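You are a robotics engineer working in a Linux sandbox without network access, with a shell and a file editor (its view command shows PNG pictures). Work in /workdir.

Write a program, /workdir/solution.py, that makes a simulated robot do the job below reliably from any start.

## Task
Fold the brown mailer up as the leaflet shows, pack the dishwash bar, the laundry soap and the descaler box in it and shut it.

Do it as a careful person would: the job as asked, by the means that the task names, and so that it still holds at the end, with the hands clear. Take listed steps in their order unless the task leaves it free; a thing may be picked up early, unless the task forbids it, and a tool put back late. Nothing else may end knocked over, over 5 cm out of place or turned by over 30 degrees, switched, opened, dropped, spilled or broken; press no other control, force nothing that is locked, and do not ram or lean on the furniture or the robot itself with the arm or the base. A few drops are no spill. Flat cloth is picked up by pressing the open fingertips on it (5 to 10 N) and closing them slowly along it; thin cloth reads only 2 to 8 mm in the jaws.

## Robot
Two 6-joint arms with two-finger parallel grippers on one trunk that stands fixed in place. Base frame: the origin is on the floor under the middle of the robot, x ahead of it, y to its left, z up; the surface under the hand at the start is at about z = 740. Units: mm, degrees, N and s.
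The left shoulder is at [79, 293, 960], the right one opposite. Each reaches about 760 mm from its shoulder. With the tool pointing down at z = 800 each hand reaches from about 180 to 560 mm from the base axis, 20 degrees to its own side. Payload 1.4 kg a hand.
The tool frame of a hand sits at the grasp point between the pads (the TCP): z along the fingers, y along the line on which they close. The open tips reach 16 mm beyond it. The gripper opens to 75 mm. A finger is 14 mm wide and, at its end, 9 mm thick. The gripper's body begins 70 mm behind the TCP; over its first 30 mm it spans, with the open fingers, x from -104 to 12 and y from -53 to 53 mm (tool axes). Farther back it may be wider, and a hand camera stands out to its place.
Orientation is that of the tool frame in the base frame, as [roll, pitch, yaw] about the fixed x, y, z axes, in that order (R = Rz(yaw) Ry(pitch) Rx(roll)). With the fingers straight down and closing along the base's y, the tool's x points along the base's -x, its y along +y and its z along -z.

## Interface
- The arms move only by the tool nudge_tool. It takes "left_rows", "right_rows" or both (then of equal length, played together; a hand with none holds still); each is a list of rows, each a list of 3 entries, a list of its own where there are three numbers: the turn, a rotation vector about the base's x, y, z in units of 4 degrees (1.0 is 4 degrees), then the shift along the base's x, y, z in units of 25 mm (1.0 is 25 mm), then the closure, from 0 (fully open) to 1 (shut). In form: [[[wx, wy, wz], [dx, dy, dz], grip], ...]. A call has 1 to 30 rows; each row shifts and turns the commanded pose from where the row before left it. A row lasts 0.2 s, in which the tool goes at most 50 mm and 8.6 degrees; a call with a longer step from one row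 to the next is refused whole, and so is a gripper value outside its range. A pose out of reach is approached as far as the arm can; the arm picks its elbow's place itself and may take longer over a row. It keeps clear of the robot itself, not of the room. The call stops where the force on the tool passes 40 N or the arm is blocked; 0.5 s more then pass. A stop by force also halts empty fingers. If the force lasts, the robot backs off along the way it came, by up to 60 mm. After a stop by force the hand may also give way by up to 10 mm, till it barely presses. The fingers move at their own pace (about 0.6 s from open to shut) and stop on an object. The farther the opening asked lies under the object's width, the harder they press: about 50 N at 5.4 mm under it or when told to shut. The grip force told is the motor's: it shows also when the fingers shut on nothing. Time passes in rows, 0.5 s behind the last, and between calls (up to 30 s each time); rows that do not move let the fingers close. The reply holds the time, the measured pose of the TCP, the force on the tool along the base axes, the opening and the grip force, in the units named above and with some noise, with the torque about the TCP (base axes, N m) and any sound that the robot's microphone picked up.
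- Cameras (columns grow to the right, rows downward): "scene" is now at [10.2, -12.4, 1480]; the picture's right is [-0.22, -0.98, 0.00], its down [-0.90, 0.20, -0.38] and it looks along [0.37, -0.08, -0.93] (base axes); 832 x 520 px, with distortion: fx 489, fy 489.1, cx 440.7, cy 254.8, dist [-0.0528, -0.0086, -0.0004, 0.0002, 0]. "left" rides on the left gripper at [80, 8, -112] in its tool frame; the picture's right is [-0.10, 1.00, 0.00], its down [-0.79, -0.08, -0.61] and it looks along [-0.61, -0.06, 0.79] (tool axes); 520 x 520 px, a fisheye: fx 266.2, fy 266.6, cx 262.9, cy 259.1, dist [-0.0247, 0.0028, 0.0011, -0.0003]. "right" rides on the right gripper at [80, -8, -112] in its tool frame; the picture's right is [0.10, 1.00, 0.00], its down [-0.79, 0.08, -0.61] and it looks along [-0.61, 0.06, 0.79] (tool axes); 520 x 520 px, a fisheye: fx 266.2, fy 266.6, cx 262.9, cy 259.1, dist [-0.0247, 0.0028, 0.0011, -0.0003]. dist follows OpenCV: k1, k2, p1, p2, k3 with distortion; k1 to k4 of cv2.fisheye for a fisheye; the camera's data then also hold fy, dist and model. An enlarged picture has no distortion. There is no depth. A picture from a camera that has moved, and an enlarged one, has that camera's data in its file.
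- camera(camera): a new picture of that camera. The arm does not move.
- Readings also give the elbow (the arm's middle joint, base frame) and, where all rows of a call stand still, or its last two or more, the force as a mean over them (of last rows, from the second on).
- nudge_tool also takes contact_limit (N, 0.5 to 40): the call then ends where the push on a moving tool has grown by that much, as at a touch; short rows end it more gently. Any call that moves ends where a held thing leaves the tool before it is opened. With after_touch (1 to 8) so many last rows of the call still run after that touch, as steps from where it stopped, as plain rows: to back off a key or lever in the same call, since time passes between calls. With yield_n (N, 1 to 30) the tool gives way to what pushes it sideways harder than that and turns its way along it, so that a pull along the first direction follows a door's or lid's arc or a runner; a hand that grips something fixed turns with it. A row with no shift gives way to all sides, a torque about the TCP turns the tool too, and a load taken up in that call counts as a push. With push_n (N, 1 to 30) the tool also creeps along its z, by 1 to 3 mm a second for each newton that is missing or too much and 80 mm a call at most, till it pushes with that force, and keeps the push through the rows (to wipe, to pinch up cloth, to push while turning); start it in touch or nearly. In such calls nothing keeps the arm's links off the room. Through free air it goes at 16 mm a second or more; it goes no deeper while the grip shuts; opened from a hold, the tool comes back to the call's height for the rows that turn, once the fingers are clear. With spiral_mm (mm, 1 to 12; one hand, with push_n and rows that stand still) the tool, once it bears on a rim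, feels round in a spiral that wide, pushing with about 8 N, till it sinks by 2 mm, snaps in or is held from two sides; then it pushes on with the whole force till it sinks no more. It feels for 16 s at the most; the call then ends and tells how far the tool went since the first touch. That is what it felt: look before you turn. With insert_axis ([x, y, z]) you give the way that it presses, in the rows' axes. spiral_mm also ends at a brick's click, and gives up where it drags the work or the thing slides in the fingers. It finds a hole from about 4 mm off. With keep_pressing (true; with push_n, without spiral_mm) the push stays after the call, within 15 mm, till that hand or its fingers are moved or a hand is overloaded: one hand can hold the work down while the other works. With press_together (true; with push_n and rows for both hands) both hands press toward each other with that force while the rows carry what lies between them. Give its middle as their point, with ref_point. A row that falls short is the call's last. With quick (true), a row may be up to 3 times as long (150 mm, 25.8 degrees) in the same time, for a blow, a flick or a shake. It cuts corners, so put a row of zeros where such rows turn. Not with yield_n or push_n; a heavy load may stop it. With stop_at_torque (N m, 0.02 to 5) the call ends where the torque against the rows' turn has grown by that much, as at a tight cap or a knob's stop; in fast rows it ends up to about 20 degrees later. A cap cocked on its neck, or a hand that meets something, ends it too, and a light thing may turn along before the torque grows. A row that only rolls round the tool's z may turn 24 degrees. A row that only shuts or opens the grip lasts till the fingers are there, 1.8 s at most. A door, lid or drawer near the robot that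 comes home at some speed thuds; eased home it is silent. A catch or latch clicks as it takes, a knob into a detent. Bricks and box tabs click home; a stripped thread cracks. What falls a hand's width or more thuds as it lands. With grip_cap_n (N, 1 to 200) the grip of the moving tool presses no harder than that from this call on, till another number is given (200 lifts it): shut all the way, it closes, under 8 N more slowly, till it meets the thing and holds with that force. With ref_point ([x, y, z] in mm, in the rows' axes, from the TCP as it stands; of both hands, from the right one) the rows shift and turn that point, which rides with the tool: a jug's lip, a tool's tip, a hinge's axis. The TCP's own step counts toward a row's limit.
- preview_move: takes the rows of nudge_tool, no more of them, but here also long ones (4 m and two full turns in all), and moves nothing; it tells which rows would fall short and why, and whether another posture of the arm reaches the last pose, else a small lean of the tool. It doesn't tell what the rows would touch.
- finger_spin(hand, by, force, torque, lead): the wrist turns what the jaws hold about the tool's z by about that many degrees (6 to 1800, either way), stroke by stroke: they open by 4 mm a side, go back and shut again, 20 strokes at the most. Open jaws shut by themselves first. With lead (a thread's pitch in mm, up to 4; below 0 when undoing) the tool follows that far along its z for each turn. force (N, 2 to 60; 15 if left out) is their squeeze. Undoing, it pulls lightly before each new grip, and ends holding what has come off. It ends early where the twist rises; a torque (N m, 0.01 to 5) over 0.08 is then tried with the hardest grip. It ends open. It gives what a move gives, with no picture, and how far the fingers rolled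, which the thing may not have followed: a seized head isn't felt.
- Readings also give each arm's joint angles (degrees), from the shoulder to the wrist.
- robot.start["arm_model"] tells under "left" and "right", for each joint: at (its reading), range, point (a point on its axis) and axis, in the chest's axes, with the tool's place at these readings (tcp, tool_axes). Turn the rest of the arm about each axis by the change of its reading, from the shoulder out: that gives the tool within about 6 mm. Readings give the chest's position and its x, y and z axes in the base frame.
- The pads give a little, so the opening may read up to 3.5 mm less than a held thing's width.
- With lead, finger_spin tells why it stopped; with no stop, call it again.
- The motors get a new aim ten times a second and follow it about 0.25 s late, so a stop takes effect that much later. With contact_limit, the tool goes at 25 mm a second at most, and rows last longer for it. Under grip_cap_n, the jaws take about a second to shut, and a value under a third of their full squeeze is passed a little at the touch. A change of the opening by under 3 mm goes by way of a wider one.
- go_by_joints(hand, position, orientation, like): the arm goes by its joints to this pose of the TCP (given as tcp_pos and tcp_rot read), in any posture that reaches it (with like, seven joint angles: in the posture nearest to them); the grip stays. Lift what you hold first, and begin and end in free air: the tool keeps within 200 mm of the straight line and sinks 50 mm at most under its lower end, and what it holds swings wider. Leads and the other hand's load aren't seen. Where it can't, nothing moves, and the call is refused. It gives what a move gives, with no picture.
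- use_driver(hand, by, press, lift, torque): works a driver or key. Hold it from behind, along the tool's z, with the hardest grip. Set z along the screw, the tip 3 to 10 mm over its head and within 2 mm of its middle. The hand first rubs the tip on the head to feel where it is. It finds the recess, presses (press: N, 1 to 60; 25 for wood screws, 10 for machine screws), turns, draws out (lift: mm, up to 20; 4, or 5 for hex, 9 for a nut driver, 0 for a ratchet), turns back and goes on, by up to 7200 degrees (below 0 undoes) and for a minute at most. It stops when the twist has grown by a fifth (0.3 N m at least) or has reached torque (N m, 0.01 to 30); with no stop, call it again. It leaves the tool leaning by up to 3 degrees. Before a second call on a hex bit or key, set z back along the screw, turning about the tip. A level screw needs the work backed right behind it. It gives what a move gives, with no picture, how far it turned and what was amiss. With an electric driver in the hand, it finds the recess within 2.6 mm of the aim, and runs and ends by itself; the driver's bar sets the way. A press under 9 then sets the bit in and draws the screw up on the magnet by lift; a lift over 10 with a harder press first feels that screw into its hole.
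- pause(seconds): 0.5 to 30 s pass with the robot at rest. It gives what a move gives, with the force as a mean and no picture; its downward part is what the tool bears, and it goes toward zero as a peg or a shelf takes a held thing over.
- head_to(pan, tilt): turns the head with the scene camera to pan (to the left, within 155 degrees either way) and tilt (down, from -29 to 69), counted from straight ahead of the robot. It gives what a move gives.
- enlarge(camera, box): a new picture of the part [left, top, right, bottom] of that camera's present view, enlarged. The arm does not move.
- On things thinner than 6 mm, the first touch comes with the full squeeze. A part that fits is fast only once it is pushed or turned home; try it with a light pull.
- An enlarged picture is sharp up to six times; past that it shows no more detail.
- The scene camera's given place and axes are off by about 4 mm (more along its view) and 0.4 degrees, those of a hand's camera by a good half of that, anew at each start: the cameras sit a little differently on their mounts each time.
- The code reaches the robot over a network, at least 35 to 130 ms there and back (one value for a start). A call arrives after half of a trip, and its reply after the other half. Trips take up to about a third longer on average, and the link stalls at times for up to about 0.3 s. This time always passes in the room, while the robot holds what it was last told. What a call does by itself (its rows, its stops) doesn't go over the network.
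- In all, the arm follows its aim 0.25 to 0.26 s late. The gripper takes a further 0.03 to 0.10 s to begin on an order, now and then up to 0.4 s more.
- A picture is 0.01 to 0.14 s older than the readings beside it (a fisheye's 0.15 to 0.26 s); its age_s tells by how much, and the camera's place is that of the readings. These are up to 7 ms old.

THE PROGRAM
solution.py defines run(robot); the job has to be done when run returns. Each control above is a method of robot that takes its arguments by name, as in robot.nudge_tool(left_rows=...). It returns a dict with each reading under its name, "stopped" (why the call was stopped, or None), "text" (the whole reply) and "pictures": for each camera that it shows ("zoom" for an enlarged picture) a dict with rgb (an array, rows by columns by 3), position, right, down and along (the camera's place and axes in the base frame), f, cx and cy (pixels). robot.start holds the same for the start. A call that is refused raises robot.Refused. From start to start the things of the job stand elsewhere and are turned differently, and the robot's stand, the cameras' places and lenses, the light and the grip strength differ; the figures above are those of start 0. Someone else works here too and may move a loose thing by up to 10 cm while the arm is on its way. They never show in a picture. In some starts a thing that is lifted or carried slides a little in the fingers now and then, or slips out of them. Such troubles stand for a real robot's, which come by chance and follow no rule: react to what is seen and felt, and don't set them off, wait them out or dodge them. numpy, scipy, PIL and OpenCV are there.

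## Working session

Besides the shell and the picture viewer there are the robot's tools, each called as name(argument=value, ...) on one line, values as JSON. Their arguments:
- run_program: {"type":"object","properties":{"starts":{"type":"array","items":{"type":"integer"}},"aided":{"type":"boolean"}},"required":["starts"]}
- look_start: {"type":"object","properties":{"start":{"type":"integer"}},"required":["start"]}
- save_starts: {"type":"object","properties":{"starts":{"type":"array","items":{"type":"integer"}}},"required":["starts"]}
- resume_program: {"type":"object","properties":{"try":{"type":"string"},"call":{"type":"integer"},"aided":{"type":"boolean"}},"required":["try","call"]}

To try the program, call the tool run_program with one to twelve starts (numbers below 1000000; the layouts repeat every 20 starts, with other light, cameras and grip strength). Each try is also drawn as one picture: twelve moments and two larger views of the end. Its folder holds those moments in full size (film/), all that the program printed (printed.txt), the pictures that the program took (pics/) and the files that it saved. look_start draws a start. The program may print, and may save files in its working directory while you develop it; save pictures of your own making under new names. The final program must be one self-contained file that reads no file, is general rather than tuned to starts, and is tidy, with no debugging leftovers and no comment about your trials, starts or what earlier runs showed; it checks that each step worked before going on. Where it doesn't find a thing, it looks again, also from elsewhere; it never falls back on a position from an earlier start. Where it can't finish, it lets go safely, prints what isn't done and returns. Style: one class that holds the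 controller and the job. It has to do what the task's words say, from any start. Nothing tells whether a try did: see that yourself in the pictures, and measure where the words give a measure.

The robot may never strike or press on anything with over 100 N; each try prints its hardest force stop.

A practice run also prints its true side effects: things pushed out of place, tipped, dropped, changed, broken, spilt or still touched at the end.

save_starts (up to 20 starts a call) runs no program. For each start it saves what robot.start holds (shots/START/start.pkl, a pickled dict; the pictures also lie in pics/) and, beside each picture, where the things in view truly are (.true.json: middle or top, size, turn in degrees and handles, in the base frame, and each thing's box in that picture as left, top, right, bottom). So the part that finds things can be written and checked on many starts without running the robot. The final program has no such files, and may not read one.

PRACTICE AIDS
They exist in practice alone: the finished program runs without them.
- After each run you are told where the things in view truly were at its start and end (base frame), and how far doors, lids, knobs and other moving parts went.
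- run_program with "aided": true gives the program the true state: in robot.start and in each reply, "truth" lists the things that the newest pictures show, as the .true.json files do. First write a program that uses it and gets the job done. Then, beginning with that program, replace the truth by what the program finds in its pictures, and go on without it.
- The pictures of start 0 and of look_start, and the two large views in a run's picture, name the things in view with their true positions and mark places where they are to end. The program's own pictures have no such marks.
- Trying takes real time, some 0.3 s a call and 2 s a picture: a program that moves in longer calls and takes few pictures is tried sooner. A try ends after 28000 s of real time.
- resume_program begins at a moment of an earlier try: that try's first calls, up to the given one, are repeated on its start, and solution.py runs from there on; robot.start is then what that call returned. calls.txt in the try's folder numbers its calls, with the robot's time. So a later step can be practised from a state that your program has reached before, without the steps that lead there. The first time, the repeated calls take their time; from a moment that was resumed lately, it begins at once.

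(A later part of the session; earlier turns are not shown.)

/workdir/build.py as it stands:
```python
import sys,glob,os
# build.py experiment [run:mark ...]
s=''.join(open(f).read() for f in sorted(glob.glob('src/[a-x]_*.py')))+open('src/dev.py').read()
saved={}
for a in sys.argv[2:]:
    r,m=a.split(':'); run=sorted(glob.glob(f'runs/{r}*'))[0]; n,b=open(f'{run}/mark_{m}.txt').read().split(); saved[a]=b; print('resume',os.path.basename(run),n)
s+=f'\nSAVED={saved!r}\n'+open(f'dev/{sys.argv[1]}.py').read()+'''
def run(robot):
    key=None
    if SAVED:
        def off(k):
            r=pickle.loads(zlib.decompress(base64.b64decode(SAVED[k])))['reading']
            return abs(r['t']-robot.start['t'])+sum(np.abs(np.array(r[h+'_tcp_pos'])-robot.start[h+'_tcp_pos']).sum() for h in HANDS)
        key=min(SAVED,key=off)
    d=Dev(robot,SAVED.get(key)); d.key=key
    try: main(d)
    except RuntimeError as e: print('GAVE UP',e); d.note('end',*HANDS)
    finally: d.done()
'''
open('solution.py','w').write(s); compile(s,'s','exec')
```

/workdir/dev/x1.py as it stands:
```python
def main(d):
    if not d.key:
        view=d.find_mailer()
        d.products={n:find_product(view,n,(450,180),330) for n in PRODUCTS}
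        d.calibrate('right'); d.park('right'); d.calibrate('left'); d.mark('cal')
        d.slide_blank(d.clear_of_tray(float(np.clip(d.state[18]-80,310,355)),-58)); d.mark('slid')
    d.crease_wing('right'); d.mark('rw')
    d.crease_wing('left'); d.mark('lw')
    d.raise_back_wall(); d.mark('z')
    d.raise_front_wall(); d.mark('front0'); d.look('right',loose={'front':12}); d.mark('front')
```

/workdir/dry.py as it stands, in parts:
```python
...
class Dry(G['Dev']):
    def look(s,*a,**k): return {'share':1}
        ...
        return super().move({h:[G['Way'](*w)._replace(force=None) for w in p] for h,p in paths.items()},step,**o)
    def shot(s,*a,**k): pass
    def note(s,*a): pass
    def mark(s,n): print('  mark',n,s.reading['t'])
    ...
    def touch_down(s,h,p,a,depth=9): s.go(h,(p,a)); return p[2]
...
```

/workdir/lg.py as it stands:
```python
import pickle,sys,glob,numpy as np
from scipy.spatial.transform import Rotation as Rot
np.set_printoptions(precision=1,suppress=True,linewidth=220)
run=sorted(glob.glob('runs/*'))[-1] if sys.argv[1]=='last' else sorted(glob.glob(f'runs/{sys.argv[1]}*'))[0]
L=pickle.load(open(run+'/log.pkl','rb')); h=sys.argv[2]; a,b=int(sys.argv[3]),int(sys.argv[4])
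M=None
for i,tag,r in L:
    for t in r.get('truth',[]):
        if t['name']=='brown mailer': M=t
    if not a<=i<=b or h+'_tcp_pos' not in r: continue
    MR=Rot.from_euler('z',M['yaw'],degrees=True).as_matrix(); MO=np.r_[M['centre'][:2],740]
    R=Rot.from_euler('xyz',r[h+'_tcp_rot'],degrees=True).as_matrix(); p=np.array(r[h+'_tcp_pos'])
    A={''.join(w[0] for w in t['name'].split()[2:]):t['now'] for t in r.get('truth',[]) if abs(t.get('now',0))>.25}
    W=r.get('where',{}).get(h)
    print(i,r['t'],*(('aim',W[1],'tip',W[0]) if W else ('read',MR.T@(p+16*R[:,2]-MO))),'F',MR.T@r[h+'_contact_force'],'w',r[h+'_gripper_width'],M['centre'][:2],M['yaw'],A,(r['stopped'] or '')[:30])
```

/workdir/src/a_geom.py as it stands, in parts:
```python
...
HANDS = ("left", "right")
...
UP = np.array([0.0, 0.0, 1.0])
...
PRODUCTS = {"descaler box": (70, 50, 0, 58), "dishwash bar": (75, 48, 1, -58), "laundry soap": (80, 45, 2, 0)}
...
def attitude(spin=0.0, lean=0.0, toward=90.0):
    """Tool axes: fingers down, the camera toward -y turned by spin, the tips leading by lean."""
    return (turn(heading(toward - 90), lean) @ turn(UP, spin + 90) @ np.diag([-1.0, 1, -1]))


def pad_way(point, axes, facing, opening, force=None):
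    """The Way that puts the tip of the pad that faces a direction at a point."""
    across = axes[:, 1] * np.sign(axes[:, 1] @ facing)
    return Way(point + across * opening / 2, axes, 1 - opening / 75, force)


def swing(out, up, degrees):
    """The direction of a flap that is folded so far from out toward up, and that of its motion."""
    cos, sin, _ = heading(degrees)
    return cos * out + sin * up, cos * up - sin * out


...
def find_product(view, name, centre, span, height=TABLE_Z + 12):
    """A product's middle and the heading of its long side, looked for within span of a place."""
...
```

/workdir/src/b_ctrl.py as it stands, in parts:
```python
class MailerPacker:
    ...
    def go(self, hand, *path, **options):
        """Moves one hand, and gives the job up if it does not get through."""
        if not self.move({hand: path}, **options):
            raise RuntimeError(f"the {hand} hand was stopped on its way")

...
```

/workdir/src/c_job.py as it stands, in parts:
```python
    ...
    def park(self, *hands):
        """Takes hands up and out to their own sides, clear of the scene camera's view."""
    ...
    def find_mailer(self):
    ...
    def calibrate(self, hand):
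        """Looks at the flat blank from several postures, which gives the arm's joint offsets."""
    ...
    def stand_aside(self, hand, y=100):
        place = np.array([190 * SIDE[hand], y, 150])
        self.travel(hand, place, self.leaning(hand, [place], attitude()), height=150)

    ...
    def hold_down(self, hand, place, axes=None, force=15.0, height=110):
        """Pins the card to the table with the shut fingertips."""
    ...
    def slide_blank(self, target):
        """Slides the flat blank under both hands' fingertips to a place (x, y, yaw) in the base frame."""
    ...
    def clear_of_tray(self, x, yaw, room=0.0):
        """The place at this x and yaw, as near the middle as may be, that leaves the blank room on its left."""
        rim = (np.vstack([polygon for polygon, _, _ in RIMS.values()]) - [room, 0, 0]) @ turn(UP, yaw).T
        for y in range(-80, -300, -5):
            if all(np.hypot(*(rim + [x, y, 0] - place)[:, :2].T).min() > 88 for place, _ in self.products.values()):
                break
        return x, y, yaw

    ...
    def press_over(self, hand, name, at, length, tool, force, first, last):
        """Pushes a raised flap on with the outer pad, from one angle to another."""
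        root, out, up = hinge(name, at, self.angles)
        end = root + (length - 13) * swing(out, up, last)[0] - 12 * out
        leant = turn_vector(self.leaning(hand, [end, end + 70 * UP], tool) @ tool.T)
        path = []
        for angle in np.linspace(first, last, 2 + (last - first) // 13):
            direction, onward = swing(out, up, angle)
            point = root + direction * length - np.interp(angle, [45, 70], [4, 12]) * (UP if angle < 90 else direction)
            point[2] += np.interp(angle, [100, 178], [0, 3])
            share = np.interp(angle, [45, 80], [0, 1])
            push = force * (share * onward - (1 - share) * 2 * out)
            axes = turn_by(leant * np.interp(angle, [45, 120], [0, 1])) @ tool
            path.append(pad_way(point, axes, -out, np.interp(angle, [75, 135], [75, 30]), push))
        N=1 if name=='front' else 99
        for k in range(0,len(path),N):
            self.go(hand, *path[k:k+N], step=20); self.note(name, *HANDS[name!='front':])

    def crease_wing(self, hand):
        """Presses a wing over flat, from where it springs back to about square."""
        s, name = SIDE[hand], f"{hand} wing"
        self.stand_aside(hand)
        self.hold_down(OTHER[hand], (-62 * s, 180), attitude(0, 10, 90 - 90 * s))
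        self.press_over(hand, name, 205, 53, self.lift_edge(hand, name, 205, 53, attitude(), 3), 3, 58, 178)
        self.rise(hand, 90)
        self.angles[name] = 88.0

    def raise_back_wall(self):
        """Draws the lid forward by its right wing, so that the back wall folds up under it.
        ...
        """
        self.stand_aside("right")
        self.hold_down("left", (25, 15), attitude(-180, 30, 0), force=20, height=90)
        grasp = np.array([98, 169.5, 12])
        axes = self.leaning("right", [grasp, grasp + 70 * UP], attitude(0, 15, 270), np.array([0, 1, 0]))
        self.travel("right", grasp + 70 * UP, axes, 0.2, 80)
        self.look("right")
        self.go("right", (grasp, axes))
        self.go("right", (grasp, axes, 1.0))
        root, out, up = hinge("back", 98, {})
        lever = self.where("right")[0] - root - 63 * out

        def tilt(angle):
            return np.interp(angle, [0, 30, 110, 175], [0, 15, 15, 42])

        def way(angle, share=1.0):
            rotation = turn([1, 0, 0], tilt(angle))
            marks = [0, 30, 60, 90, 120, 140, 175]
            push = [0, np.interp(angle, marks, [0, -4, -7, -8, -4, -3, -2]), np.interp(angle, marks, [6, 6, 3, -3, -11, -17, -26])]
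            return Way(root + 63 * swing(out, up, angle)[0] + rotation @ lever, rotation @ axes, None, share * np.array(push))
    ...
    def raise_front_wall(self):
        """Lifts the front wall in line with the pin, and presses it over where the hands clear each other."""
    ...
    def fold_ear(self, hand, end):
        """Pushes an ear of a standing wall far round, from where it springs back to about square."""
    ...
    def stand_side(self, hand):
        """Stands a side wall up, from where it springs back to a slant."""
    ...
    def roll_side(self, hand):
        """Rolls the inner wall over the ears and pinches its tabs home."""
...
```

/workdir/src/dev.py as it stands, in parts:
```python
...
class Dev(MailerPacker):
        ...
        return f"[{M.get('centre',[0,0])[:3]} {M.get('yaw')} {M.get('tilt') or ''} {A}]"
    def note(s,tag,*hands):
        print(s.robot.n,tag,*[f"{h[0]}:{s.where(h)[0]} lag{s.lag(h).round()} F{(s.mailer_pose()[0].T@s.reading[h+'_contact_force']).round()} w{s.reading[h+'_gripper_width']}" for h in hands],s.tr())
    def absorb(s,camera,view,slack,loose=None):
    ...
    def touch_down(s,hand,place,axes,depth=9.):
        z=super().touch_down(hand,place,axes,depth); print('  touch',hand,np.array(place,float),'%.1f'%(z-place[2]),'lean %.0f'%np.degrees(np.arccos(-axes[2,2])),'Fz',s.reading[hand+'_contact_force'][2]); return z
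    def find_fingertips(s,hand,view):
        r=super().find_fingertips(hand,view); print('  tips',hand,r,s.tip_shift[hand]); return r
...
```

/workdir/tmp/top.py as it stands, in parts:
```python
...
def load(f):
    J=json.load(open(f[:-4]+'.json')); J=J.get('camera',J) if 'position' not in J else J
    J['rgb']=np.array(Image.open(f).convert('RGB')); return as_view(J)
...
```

resume_program(try="045_start19", call=81, aided=true)

```text
start 19: the program ran to its end; ended at 151 s after 21 calls; force stops 1, the hardest at 48 N; side effects: parcel is still touched; parcel right side is still touched; picture: runs/046_start19/film.png
truly, at the start (base frame, mm): brown mailer middle [432.0, -200.0, 741.0], turned -97.0 degrees; dishwash bar middle [481.0, 129.0, 752.0], turned -93.0 degrees; brown mailer inside top [436.0, -201.0, 743.0], turned -97.0 degrees; laundry soap middle [566.0, 129.0, 752.0], turned -90.0 degrees; descaler box middle [651.0, 130.0, 752.0], turned -86.0 degrees; brown mailer front wall middle [335.0, -188.0, 741.0], turned to 0.0 degrees (shut 90.0, open 0.0); bath cleaner card middle [346.0, 474.0, 778.0], turned -90.0 degrees; brown mailer right front ear middle [320.0, -322.0, 741.0], turned to -0.0 degrees (shut 90.0, open 0.0); brown mailer left front ear middle [353.0, -54.0, 741.0], turned to -0.0 degrees (shut 90.0, open 0.0); brown mailer right outer wall middle [415.0, -339.0, 741.0], turned to 0.0 degrees (shut 90.0, open 0.0); floor wash card middle [346.0, 586.0, 778.0], turned -90.0 degrees; brown mailer left outer wall middle [450.0, -61.0, 741.0], turned to 0.0 degrees (shut 90.0, open 0.0); brown mailer right wall top middle [411.0, -374.0, 741.0], turned to 0.0 degrees (shut 90.0, open 0.0); brown mailer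 back wall middle [530.0, -212.0, 741.0], turned to -0.0 degrees (shut 90.0, open 0.0); shelf divider middle [410.0, 297.0, 775.0], turned 0.0 degrees; brown mailer left wall top middle [454.0, -27.0, 741.0], turned to 0.0 degrees (shut 90.0, open 0.0)
truly, at the end (base frame, mm): brown mailer middle [363.0, -167.0, 742.0], turned -75.0 degrees; dishwash bar middle [481.0, 129.0, 752.0], turned -93.0 degrees; brown mailer inside top [367.0, -166.0, 743.0], turned -75.0 degrees; laundry soap middle [566.0, 129.0, 752.0], turned -90.0 degrees; descaler box middle [651.0, 130.0, 752.0], turned -86.0 degrees; brown mailer right outer wall middle [398.0, -302.0, 742.0], turned to 0.0 degrees (shut 90.0, open 0.0); brown mailer right front ear middle [303.0, -321.0, 742.0], turned to 0.4 degrees (shut 90.0, open 0.0); brown mailer right wall top middle [407.0, -336.0, 742.0], turned to 0.0 degrees (shut 90.0, open 0.0); brown mailer right inner wall middle [416.0, -369.0, 742.0], turned to 0.0 degrees (shut 90.0, open 0.0); brown mailer front wall middle [269.0, -191.0, 742.0], turned to 0.1 degrees (shut 90.0, open 0.0); brown mailer right back ear middle [491.0, -273.0, 742.0], turned to 0.5 degrees (shut 90.0, open 0.0); brown mailer left outer wall middle [328.0, -31.0, 742.0], turned to -0.0 degrees (shut 90.0, open 0.0); brown mailer back wall middle [458.0, -142.0, 742.0], turned to -0.0 degrees (shut 90.0, open 0.0); brown mailer left wall top middle [319.0, 3.0, 742.0], turned to 0.0 degrees (shut 90.0, open 0.0); brown mailer left front ear middle [236.0, -60.0, 742.0], turned to 0.1 degrees (shut 90.0, open 0.0); brown mailer left inner wall middle [311.0, 36.0, 742.0], turned to -0.0 degrees (shut 90.0, open 0.0)
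truly, parts that move: brown mailer front wall turns from 90 (shut) to 0 (open) degrees: 0 at the start, 0 to 0.1 on the way, 0.1 at the end; brown mailer right front ear turns from 90 (shut) to 0 (open) degrees: -0 at the start, -0 to 0.4 on the way, 0.4 at the end; brown mailer left front ear turns from 90 (shut) to 0 (open) degrees: -0 at the start, -0 to 0.1 on the way, 0.1 at the end; brown mailer right outer wall turns from 90 (shut) to 0 (open) degrees: 0 at the start, 0 to 0 on the way, 0 at the end; brown mailer left outer wall turns from 90 (shut) to 0 (open) degrees: 0 at the start, 0 to 0.2 on the way, -0 at the end; brown mailer right wall top turns from 90 (shut) to 0 (open) degrees: 0 at the start, 0 to 0 on the way, 0 at the end; brown mailer back wall turns from 90 (shut) to 0 (open) degrees: -0 at the start, -0 to -0 on the way, -0 at the end; brown mailer left wall top turns from 90 (shut) to 0 (open) degrees: 0 at the start, 0 to 0.1 on the way, 0 at the end
  touch left [25. 15.  3.] 3.6 lean 30 Fz 3.8
  look 89 right 130 0.69 chg [-0.4 -2.8 -1.4 -0.1  0.2 -1.9] M [ 378.8 -177.3  -72.3] rw=92 lw=88
92 z20 21 r:[101.4 158.4  39.7] lag[ 2. -1. -3.] F[ 1.  3. -1.] w0.0 [[368.0, -185.0, 741.0] -74.0  llw=88?]
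93 z40 48 r:[ 99.8 135.6  56.6] lag[ 1. -1. -3.] F[ 1.  4. -1.] w0.0 [[368.0, -185.0, 741.0] -74.0  llw=88?]
94 z60 87 r:[ 98.1 105.8  64.8] lag[ 1. -1. -3.] F[-1. -0. -2.] w0.0 [[368.0, -185.0, 741.0] -74.0  llw=88?]
95 z80 119 r:[98.1 74.6 68.9] lag[ 2. -0. -1.] F[ 1.  1. -1.] w0.0 [[368.0, -185.0, 741.0] -74.0  llw=88?]
96 z100 137 r:[96.1 48.9 66.5] lag[ 2.  1. -1.] F[-0.  2. -0.] w0.0 [[368.0, -185.0, 741.0] -74.0  llw=88?]
97 z120 153 r:[93.5 25.3 57.1] lag[ 0. -0. -1.] F[ 1.  2. -1.] w0.0 [[368.0, -185.0, 741.0] -74.0  llw=88?]
99 z135 169 r:[91.2 -1.6 40.1] lag[ 1. -0. -2.] F[ 1.  3. -0.] w0.0 [[358.0, -168.0, 742.0] -76.0  llw=88?]
100 z150 -178 r:[ 87.8 -29.2  18.6] lag[ 1. -2. -2.] F[-0.  0. -0.] w0.0 [[358.0, -168.0, 742.0] -76.0  llw=88?]
101 z162 -172 r:[ 85.3 -42.7   4.2] lag[2. 2. 3.] F[-1. -5. 14.] w0.0 [[358.0, -168.0, 741.0] -76.0  llw=88?]
   STOP 102 stopped in row 2 (right hand): the force on the tool passed its limit at 48 N (the readings are from after the stop); the commanded pose is now the measured one
GAVE UP the right hand was stopped on its way
102 end l:[-101.5  -18.9  149.8] lag[0. 0. 0.] F[-0.  0. -1.] w0.0 r:[ 84.8 -35.8   4.9] lag[0. 0. 0.] F[-1.  0.  4.] w0.0 [[363.0, -167.0, 742.0] -75.0  llw=88?]
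```

```bash
cd /workdir; cat runs/046_start19/printed.txt | head -8; cat runs/046_start19/calls.txt | sed -n 80,95p | cut -c1-150; python3 - <<'E'
from PIL import Image
a=Image.open('runs/046_start19/f089.jpg');b=Image.open('runs/045_start19/f089.jpg')
W=Image.new('RGB',(a.width*2,a.height));W.paste(a,(0,0));W.paste(b,(a.width,0));W.save('tmp/a.png')
E
python3 lg.py 046 right 82 93; python3 lg.py 045 right 82 93 | head -0
```

```text
  touch left [25. 15.  3.] 3.6 lean 30 Fz 3.8
  look 89 right 130 0.69 chg [-0.4 -2.8 -1.4 -0.1  0.2 -1.9] M [ 378.8 -177.3  -72.3] rw=92 lw=88
92 z20 21 r:[101.4 158.4  39.7] lag[ 2. -1. -3.] F[ 1.  3. -1.] w0.0 [[368.0, -185.0, 741.0] -74.0  llw=88?]
93 z40 48 r:[ 99.8 135.6  56.6] lag[ 1. -1. -3.] F[ 1.  4. -1.] w0.0 [[368.0, -185.0, 741.0] -74.0  llw=88?]
94 z60 87 r:[ 98.1 105.8  64.8] lag[ 1. -1. -3.] F[-1. -0. -2.] w0.0 [[368.0, -185.0, 741.0] -74.0  llw=88?]
95 z80 119 r:[98.1 74.6 68.9] lag[ 2. -0. -1.] F[ 1.  1. -1.] w0.0 [[368.0, -185.0, 741.0] -74.0  llw=88?]
96 z100 137 r:[96.1 48.9 66.5] lag[ 2.  1. -1.] F[-0.  2. -0.] w0.0 [[368.0, -185.0, 741.0] -74.0  llw=88?]
97 z120 153 r:[93.5 25.3 57.1] lag[ 0. -0. -1.] F[ 1.  2. -1.] w0.0 [[368.0, -185.0, 741.0] -74.0  llw=88?]
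80 120.3 s nudge_tool
81 121.3 s nudge_tool
82 122.8 s nudge_tool
83 124.2 s nudge_tool
84 129.8 s nudge_tool
85 130.9 s nudge_tool
86 132.7 s nudge_tool
87 133.5 s nudge_tool
88 134.8 s nudge_tool
89 134.8 s camera
90 136.3 s nudge_tool
91 137.5 s nudge_tool
92 138.7 s nudge_tool
93 139.7 s nudge_tool
94 141.0 s nudge_tool
95 142.2 s nudge_tool
82 122.8 aim [ 65.2 180.6 150. ] tip [ 65.9 178.3 147.7] F [0.6 3.9 0.3] w 0.0 [368.0, -185.0] -74.0 {'llw': 88.1, 'rlw': 0.7} 
83 124.2 aim [190. 100. 150.] tip [193.2  98.3 149. ] F [2.3 4.4 1.2] w 0.0 [368.0, -185.0] -74.0 {'llw': 88.1, 'rlw': 0.7} 
84 129.8 aim [190. 100. 150.] tip [193.2  98.1 148.7] F [0.6 1.3 0.6] w 0.0 [368.0, -185.0] -74.0 {} 
85 130.9 aim [190. 100. 150.] tip [193.2  98.1 148.7] F [-0.4  1.4  0.3] w 0.0 [370.0, -187.0] -74.0 {} 
86 132.7 aim [190. 100. 150.] tip [193.2  98.1 148.7] F [-0.1  0.7 -1.3] w 0.0 [368.0, -185.0] -74.0 {} 
87 133.5 aim [190. 100. 150.] tip [193.2  98.1 148.7] F [-0.2  0.7 -0.2] w 0.0 [368.0, -185.0] -74.0 {} 
88 134.8 aim [ 98.  169.5  82. ] tip [100.4 167.3  84. ] F [ 0.2 -4.4 -0.5] w 59.7 [368.0, -185.0] -74.0 {'rlw': 0.7} 
90 136.3 aim [ 98.  169.5  12. ] tip [ 97.9 169.4  13. ] F [ 0.3 -0.1  0.5] w 59.7 [368.0, -185.0] -74.0 {'rlw': 0.7} 
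91 137.5 aim [ 98.  169.5  12. ] tip [ 99.  168.6  12.1] F [ 0.3  0.2 -0.1] w 0.0 [368.0, -185.0] -74.0 {'rlw': 0.7} 
92 138.7 aim [ 99.3 159.4  42.7] tip [101.4 158.4  39.7] F [ 1.1  3.2 -0.8] w 0.0 [368.0, -185.0] -74.0 {'rlw': 0.7} 
93 139.7 aim [ 98.5 136.7  59.6] tip [ 99.8 135.6  56.6] F [ 0.5  3.8 -0.9] w 0.0 [368.0, -185.0] -74.0 {'rlw': 0.7} 
```

View /workdir/tmp/a.png

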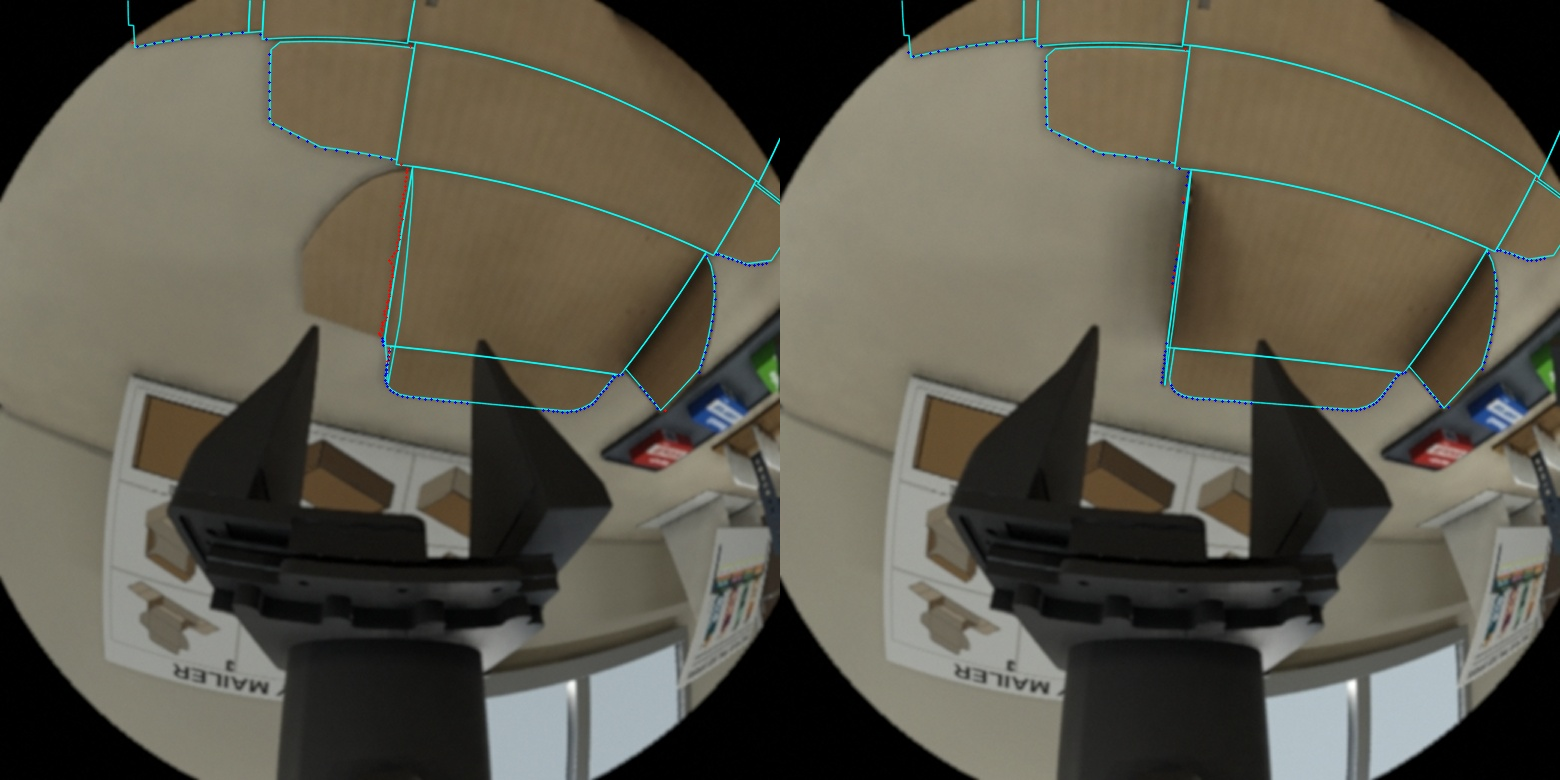

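```bash
cd /workdir; python3 - <<'E'
import json,glob,pickle
for k in range(20):
    T={}
    for f in sorted(glob.glob(f'shots/{k}/pics/*.true.json')):
        t=json.load(open(f)); t=t if isinstance(t,list) else t.get('things',t)
        T.update({x['name']:x for x in t})
    S=pickle.load(open(f'shots/{k}/start.pkl','rb'))
    M=T.get('brown mailer',{})
    print(k,M.get('centre'),M.get('yaw'),[T[n]['centre'][:2] for n in('dishwash bar','laundry soap','descaler box') if n in T],[T[n]['yaw'] for n in('dishwash bar','laundry soap','descaler box') if n in T],S['right_tcp_pos'],[n for n in T if 'mailer' not in n and n not in('dishwash bar','laundry soap','descaler box') and 'card' not in n])
E
```

```text
0 [272.0, -117.0, 741.0] -77.0 [[530.0, 202.0], [446.0, 189.0], [362.0, 177.0]] [95.0, 98.0, 102.0] [319.4, -98.2, 953.0] ['picking tray', 'shelf divider']
1 [221.0, -178.0, 741.0] -94.0 [[232.0, 182.0], [317.0, 180.0], [402.0, 178.0]] [-95.0, -91.0, -88.0] [318.1, -104.3, 986.1] ['picking tray']
2 [325.0, -84.0, 741.0] -100.0 [[571.0, 236.0], [486.0, 230.0], [402.0, 225.0]] [91.0, 94.0, 97.0] [323.6, -83.7, 952.8] ['shelf divider', 'picking tray']
3 [286.0, -107.0, 741.0] -83.0 [[458.0, 279.0], [373.0, 280.0], [288.0, 281.0]] [86.0, 89.0, 93.0] [326.2, -74.5, 952.8] ['picking tray']
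4 [285.0, -275.0, 741.0] -74.0 [[292.0, 187.0], [377.0, 180.0], [462.0, 173.0]] [-98.0, -95.0, -91.0] [367.0, -202.1, 978.3] ['shelf divider', 'divider holder']
5 [302.0, -256.0, 741.0] -55.0 [[449.0, 157.0], [365.0, 145.0], [281.0, 133.0]] [95.0, 98.0, 102.0] [311.3, -242.6, 1008.0] ['shelf divider', 'divider holder']
6 [282.0, -136.0, 741.0] -116.0 [[270.0, 276.0], [352.0, 254.0], [434.0, 232.0]] [-108.0, -105.0, -102.0] [264.2, -69.8, 984.5] ['picking tray']
7 [284.0, -142.0, 741.0] -83.0 [[263.0, 218.0], [346.0, 203.0], [430.0, 188.0]] [-104.0, -100.0, -97.0] [319.1, -101.2, 952.8] ['picking tray']
8 [235.0, -159.0, 741.0] -92.0 [[427.0, 243.0], [345.0, 267.0], [263.0, 291.0]] [70.0, 74.0, 77.0] [262.5, -78.2, 1016.0] ['picking tray', 'shelf divider']
9 [383.0, -268.0, 741.0] -71.0 [[559.0, 227.0], [558.0, 142.0], [558.0, 57.0]] [176.0, 180.0, -177.0] [282.4, -178.4, 1026.4] ['shelf divider', 'divider holder']
10 [306.0, -153.0, 741.0] -72.0 [[605.0, 286.0], [520.0, 291.0], [435.0, 296.0]] [83.0, 87.0, 90.0] [316.9, -105.7, 979.0] ['picking tray', 'shelf divider']
11 [285.0, -186.0, 741.0] -88.0 [[494.0, 184.0], [411.0, 202.0], [328.0, 220.0]] [74.0, 78.0, 81.0] [314.1, -111.0, 953.1] ['shelf divider']
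12 [376.0, -54.0, 741.0] -97.0 [[590.0, 147.0], [572.0, 230.0], [555.0, 313.0]] [8.0, 12.0, 15.0] [262.2, -75.5, 1006.1] ['shelf divider', 'divider holder']
13 [332.0, -106.0, 741.0] -83.0 [[513.0, 208.0], [431.0, 230.0], [349.0, 252.0]] [72.0, 75.0, 78.0] [271.2, -38.1, 952.5] ['picking tray', 'shelf divider', 'divider holder']
14 [324.0, -141.0, 741.0] -85.0 [[511.0, 231.0], [428.0, 210.0], [346.0, 190.0]] [101.0, 104.0, 107.0] [324.0, -83.8, 953.0] ['shelf divider']
15 [320.0, -86.0, 741.0] -61.0 [[274.0, 273.0], [357.0, 256.0], [440.0, 239.0]] [-105.0, -102.0, -98.0] [268.1, -54.8, 952.7] ['picking tray', 'shelf divider']
16 [271.0, -28.0, 741.0] -122.0 [[453.0, 269.0], [368.0, 275.0], [283.0, 280.0]] [83.0, 86.0, 90.0] [274.2, 6.5, 952.6] ['shelf divider']
17 [333.0, -169.0, 741.0] -89.0 [[358.0, 175.0], [439.0, 151.0], [520.0, 127.0]] [-110.0, -107.0, -103.0] [349.2, -184.5, 952.6] []
18 [266.0, -117.0, 741.0] -72.0 [[509.0, 225.0], [426.0, 241.0], [342.0, 257.0]] [76.0, 79.0, 83.0] [325.5, -74.8, 953.0] ['picking tray']
19 [432.0, -200.0, 741.0] -97.0 [[481.0, 129.0], [566.0, 129.0], [651.0, 130.0]] [-93.0, -90.0, -86.0] [336.0, -205.9, 952.7] ['shelf divider']
```

```bash
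cd /workdir; python3 - <<'E'
s=open('src/c_job.py').read()
old=s[s.index("        N=1 if name=='front' else 99"):s.index("    def crease_wing")]
s=s.replace(old,'''        if name!='front':
            self.go(hand, *path, step=20); self.note(name, hand); return
        A=np.linspace(first, last, 2 + (last - first) // 13)
        P=[w for w,a in zip(path,A) if a<128]
        for k in range(0,len(P),2):
            self.go(hand, *P[k:k+2], step=20); self.note(name, *HANDS)
        if last<130: return
        for angle in range(130,186,6):
            direction, onward = swing(out, up, angle)
            self.go(hand, pad_way(root + direction * (length-12)+2*UP, axes, -out, 30, force*onward), step=20); self.note('%s %d'%(name,angle), hand)
            if self.reading[hand+'_contact_force'][2]>22: break

''')
s=s.replace('''        self.go("right", (grasp, axes, 1.0))
''','''        self.go("right", (grasp, axes, 1.0))
        if self.reading["right_gripper_width"] < 0.8:
            raise RuntimeError("the wing is not in the jaws")
''')
open('src/c_job.py','w').write(s)
open('dev/x1.py','w').write('''def main(d):
    d.quiet=('lift','touch')
    full=d.key or abs(d.robot.start['right_tcp_pos'][0]-324)<1 or abs(d.robot.start['right_tcp_pos'][0]-336)<1
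    if not d.key:
        view=d.find_mailer()
        d.products={n:find_product(view,n,(450,180),330) for n in PRODUCTS}
        d.calibrate('right'); d.park('right'); d.calibrate('left'); d.mark('cal')
        d.slide_blank(d.clear_of_tray(float(np.clip(d.state[18]-80,310,355)),-58) if full else d.clear_of_tray(355,-90,20)); d.mark('slid')
    if full:
        d.crease_wing('right'); d.mark('rw')
        d.crease_wing('left'); d.mark('lw')
        d.raise_back_wall(); d.mark('z')
    d.raise_front_wall(); d.note('rest','right'); d.angles['front']=d.a('front wall'); d.look('right',loose={'front':12}); d.mark('front')
    d.stand_aside('right',0)
    d.hold_down('left',(-40,0),attitude(0,20,0))
    d.fold_ear('right','front')
    if full: d.fold_ear('right','back')
    d.mark('ears')
    d.stand_side('right'); d.mark('stood')
    d.roll_side('right'); d.note('rel','right'); d.mark('rolled')
''')
s=open('src/dev.py').read()
s=s.replace("    def note(s,tag,*hands):\n","    quiet=()\n    def note(s,tag,*hands):\n        if tag in s.quiet: return\n")
s=s.replace("z=super().touch_down(hand,place,axes,depth); print(","z=super().touch_down(hand,place,axes,depth)\n        if 'touch' not in s.quiet: print(").replace("s.reading[hand+'_contact_force'][2]); return z","s.reading[hand+'_contact_force'][2])\n        return z")
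open('src/dev.py','w').write(s)
s=open('dry.py').read()
s=s.replace("    def shot(s,*a,**k): pass","    def shot(s,*a,**k): pass\n    def a(s,n): return 80.")
open('dry.py','w').write(s)
E
python3 build.py x1 045_start19:slid 045_start14:slid && python3 dry.py && python3 build.py x1
```

```text
resume 045_start19 38
resume 045_start14 30
dry 045_start19:slid
  mark rw 79.8
  mark lw 104.0
  mark z 135.4
  mark front 173.4
  mark ears 209.0
  mark stood 231.4
  mark rolled 248.6
dry 045_start14:slid
  mark rw 69.9
  mark lw 94.3
  mark z 126.1
  mark front 164.1
  mark ears 199.7
  mark stood 222.1
  mark rolled 239.3
```

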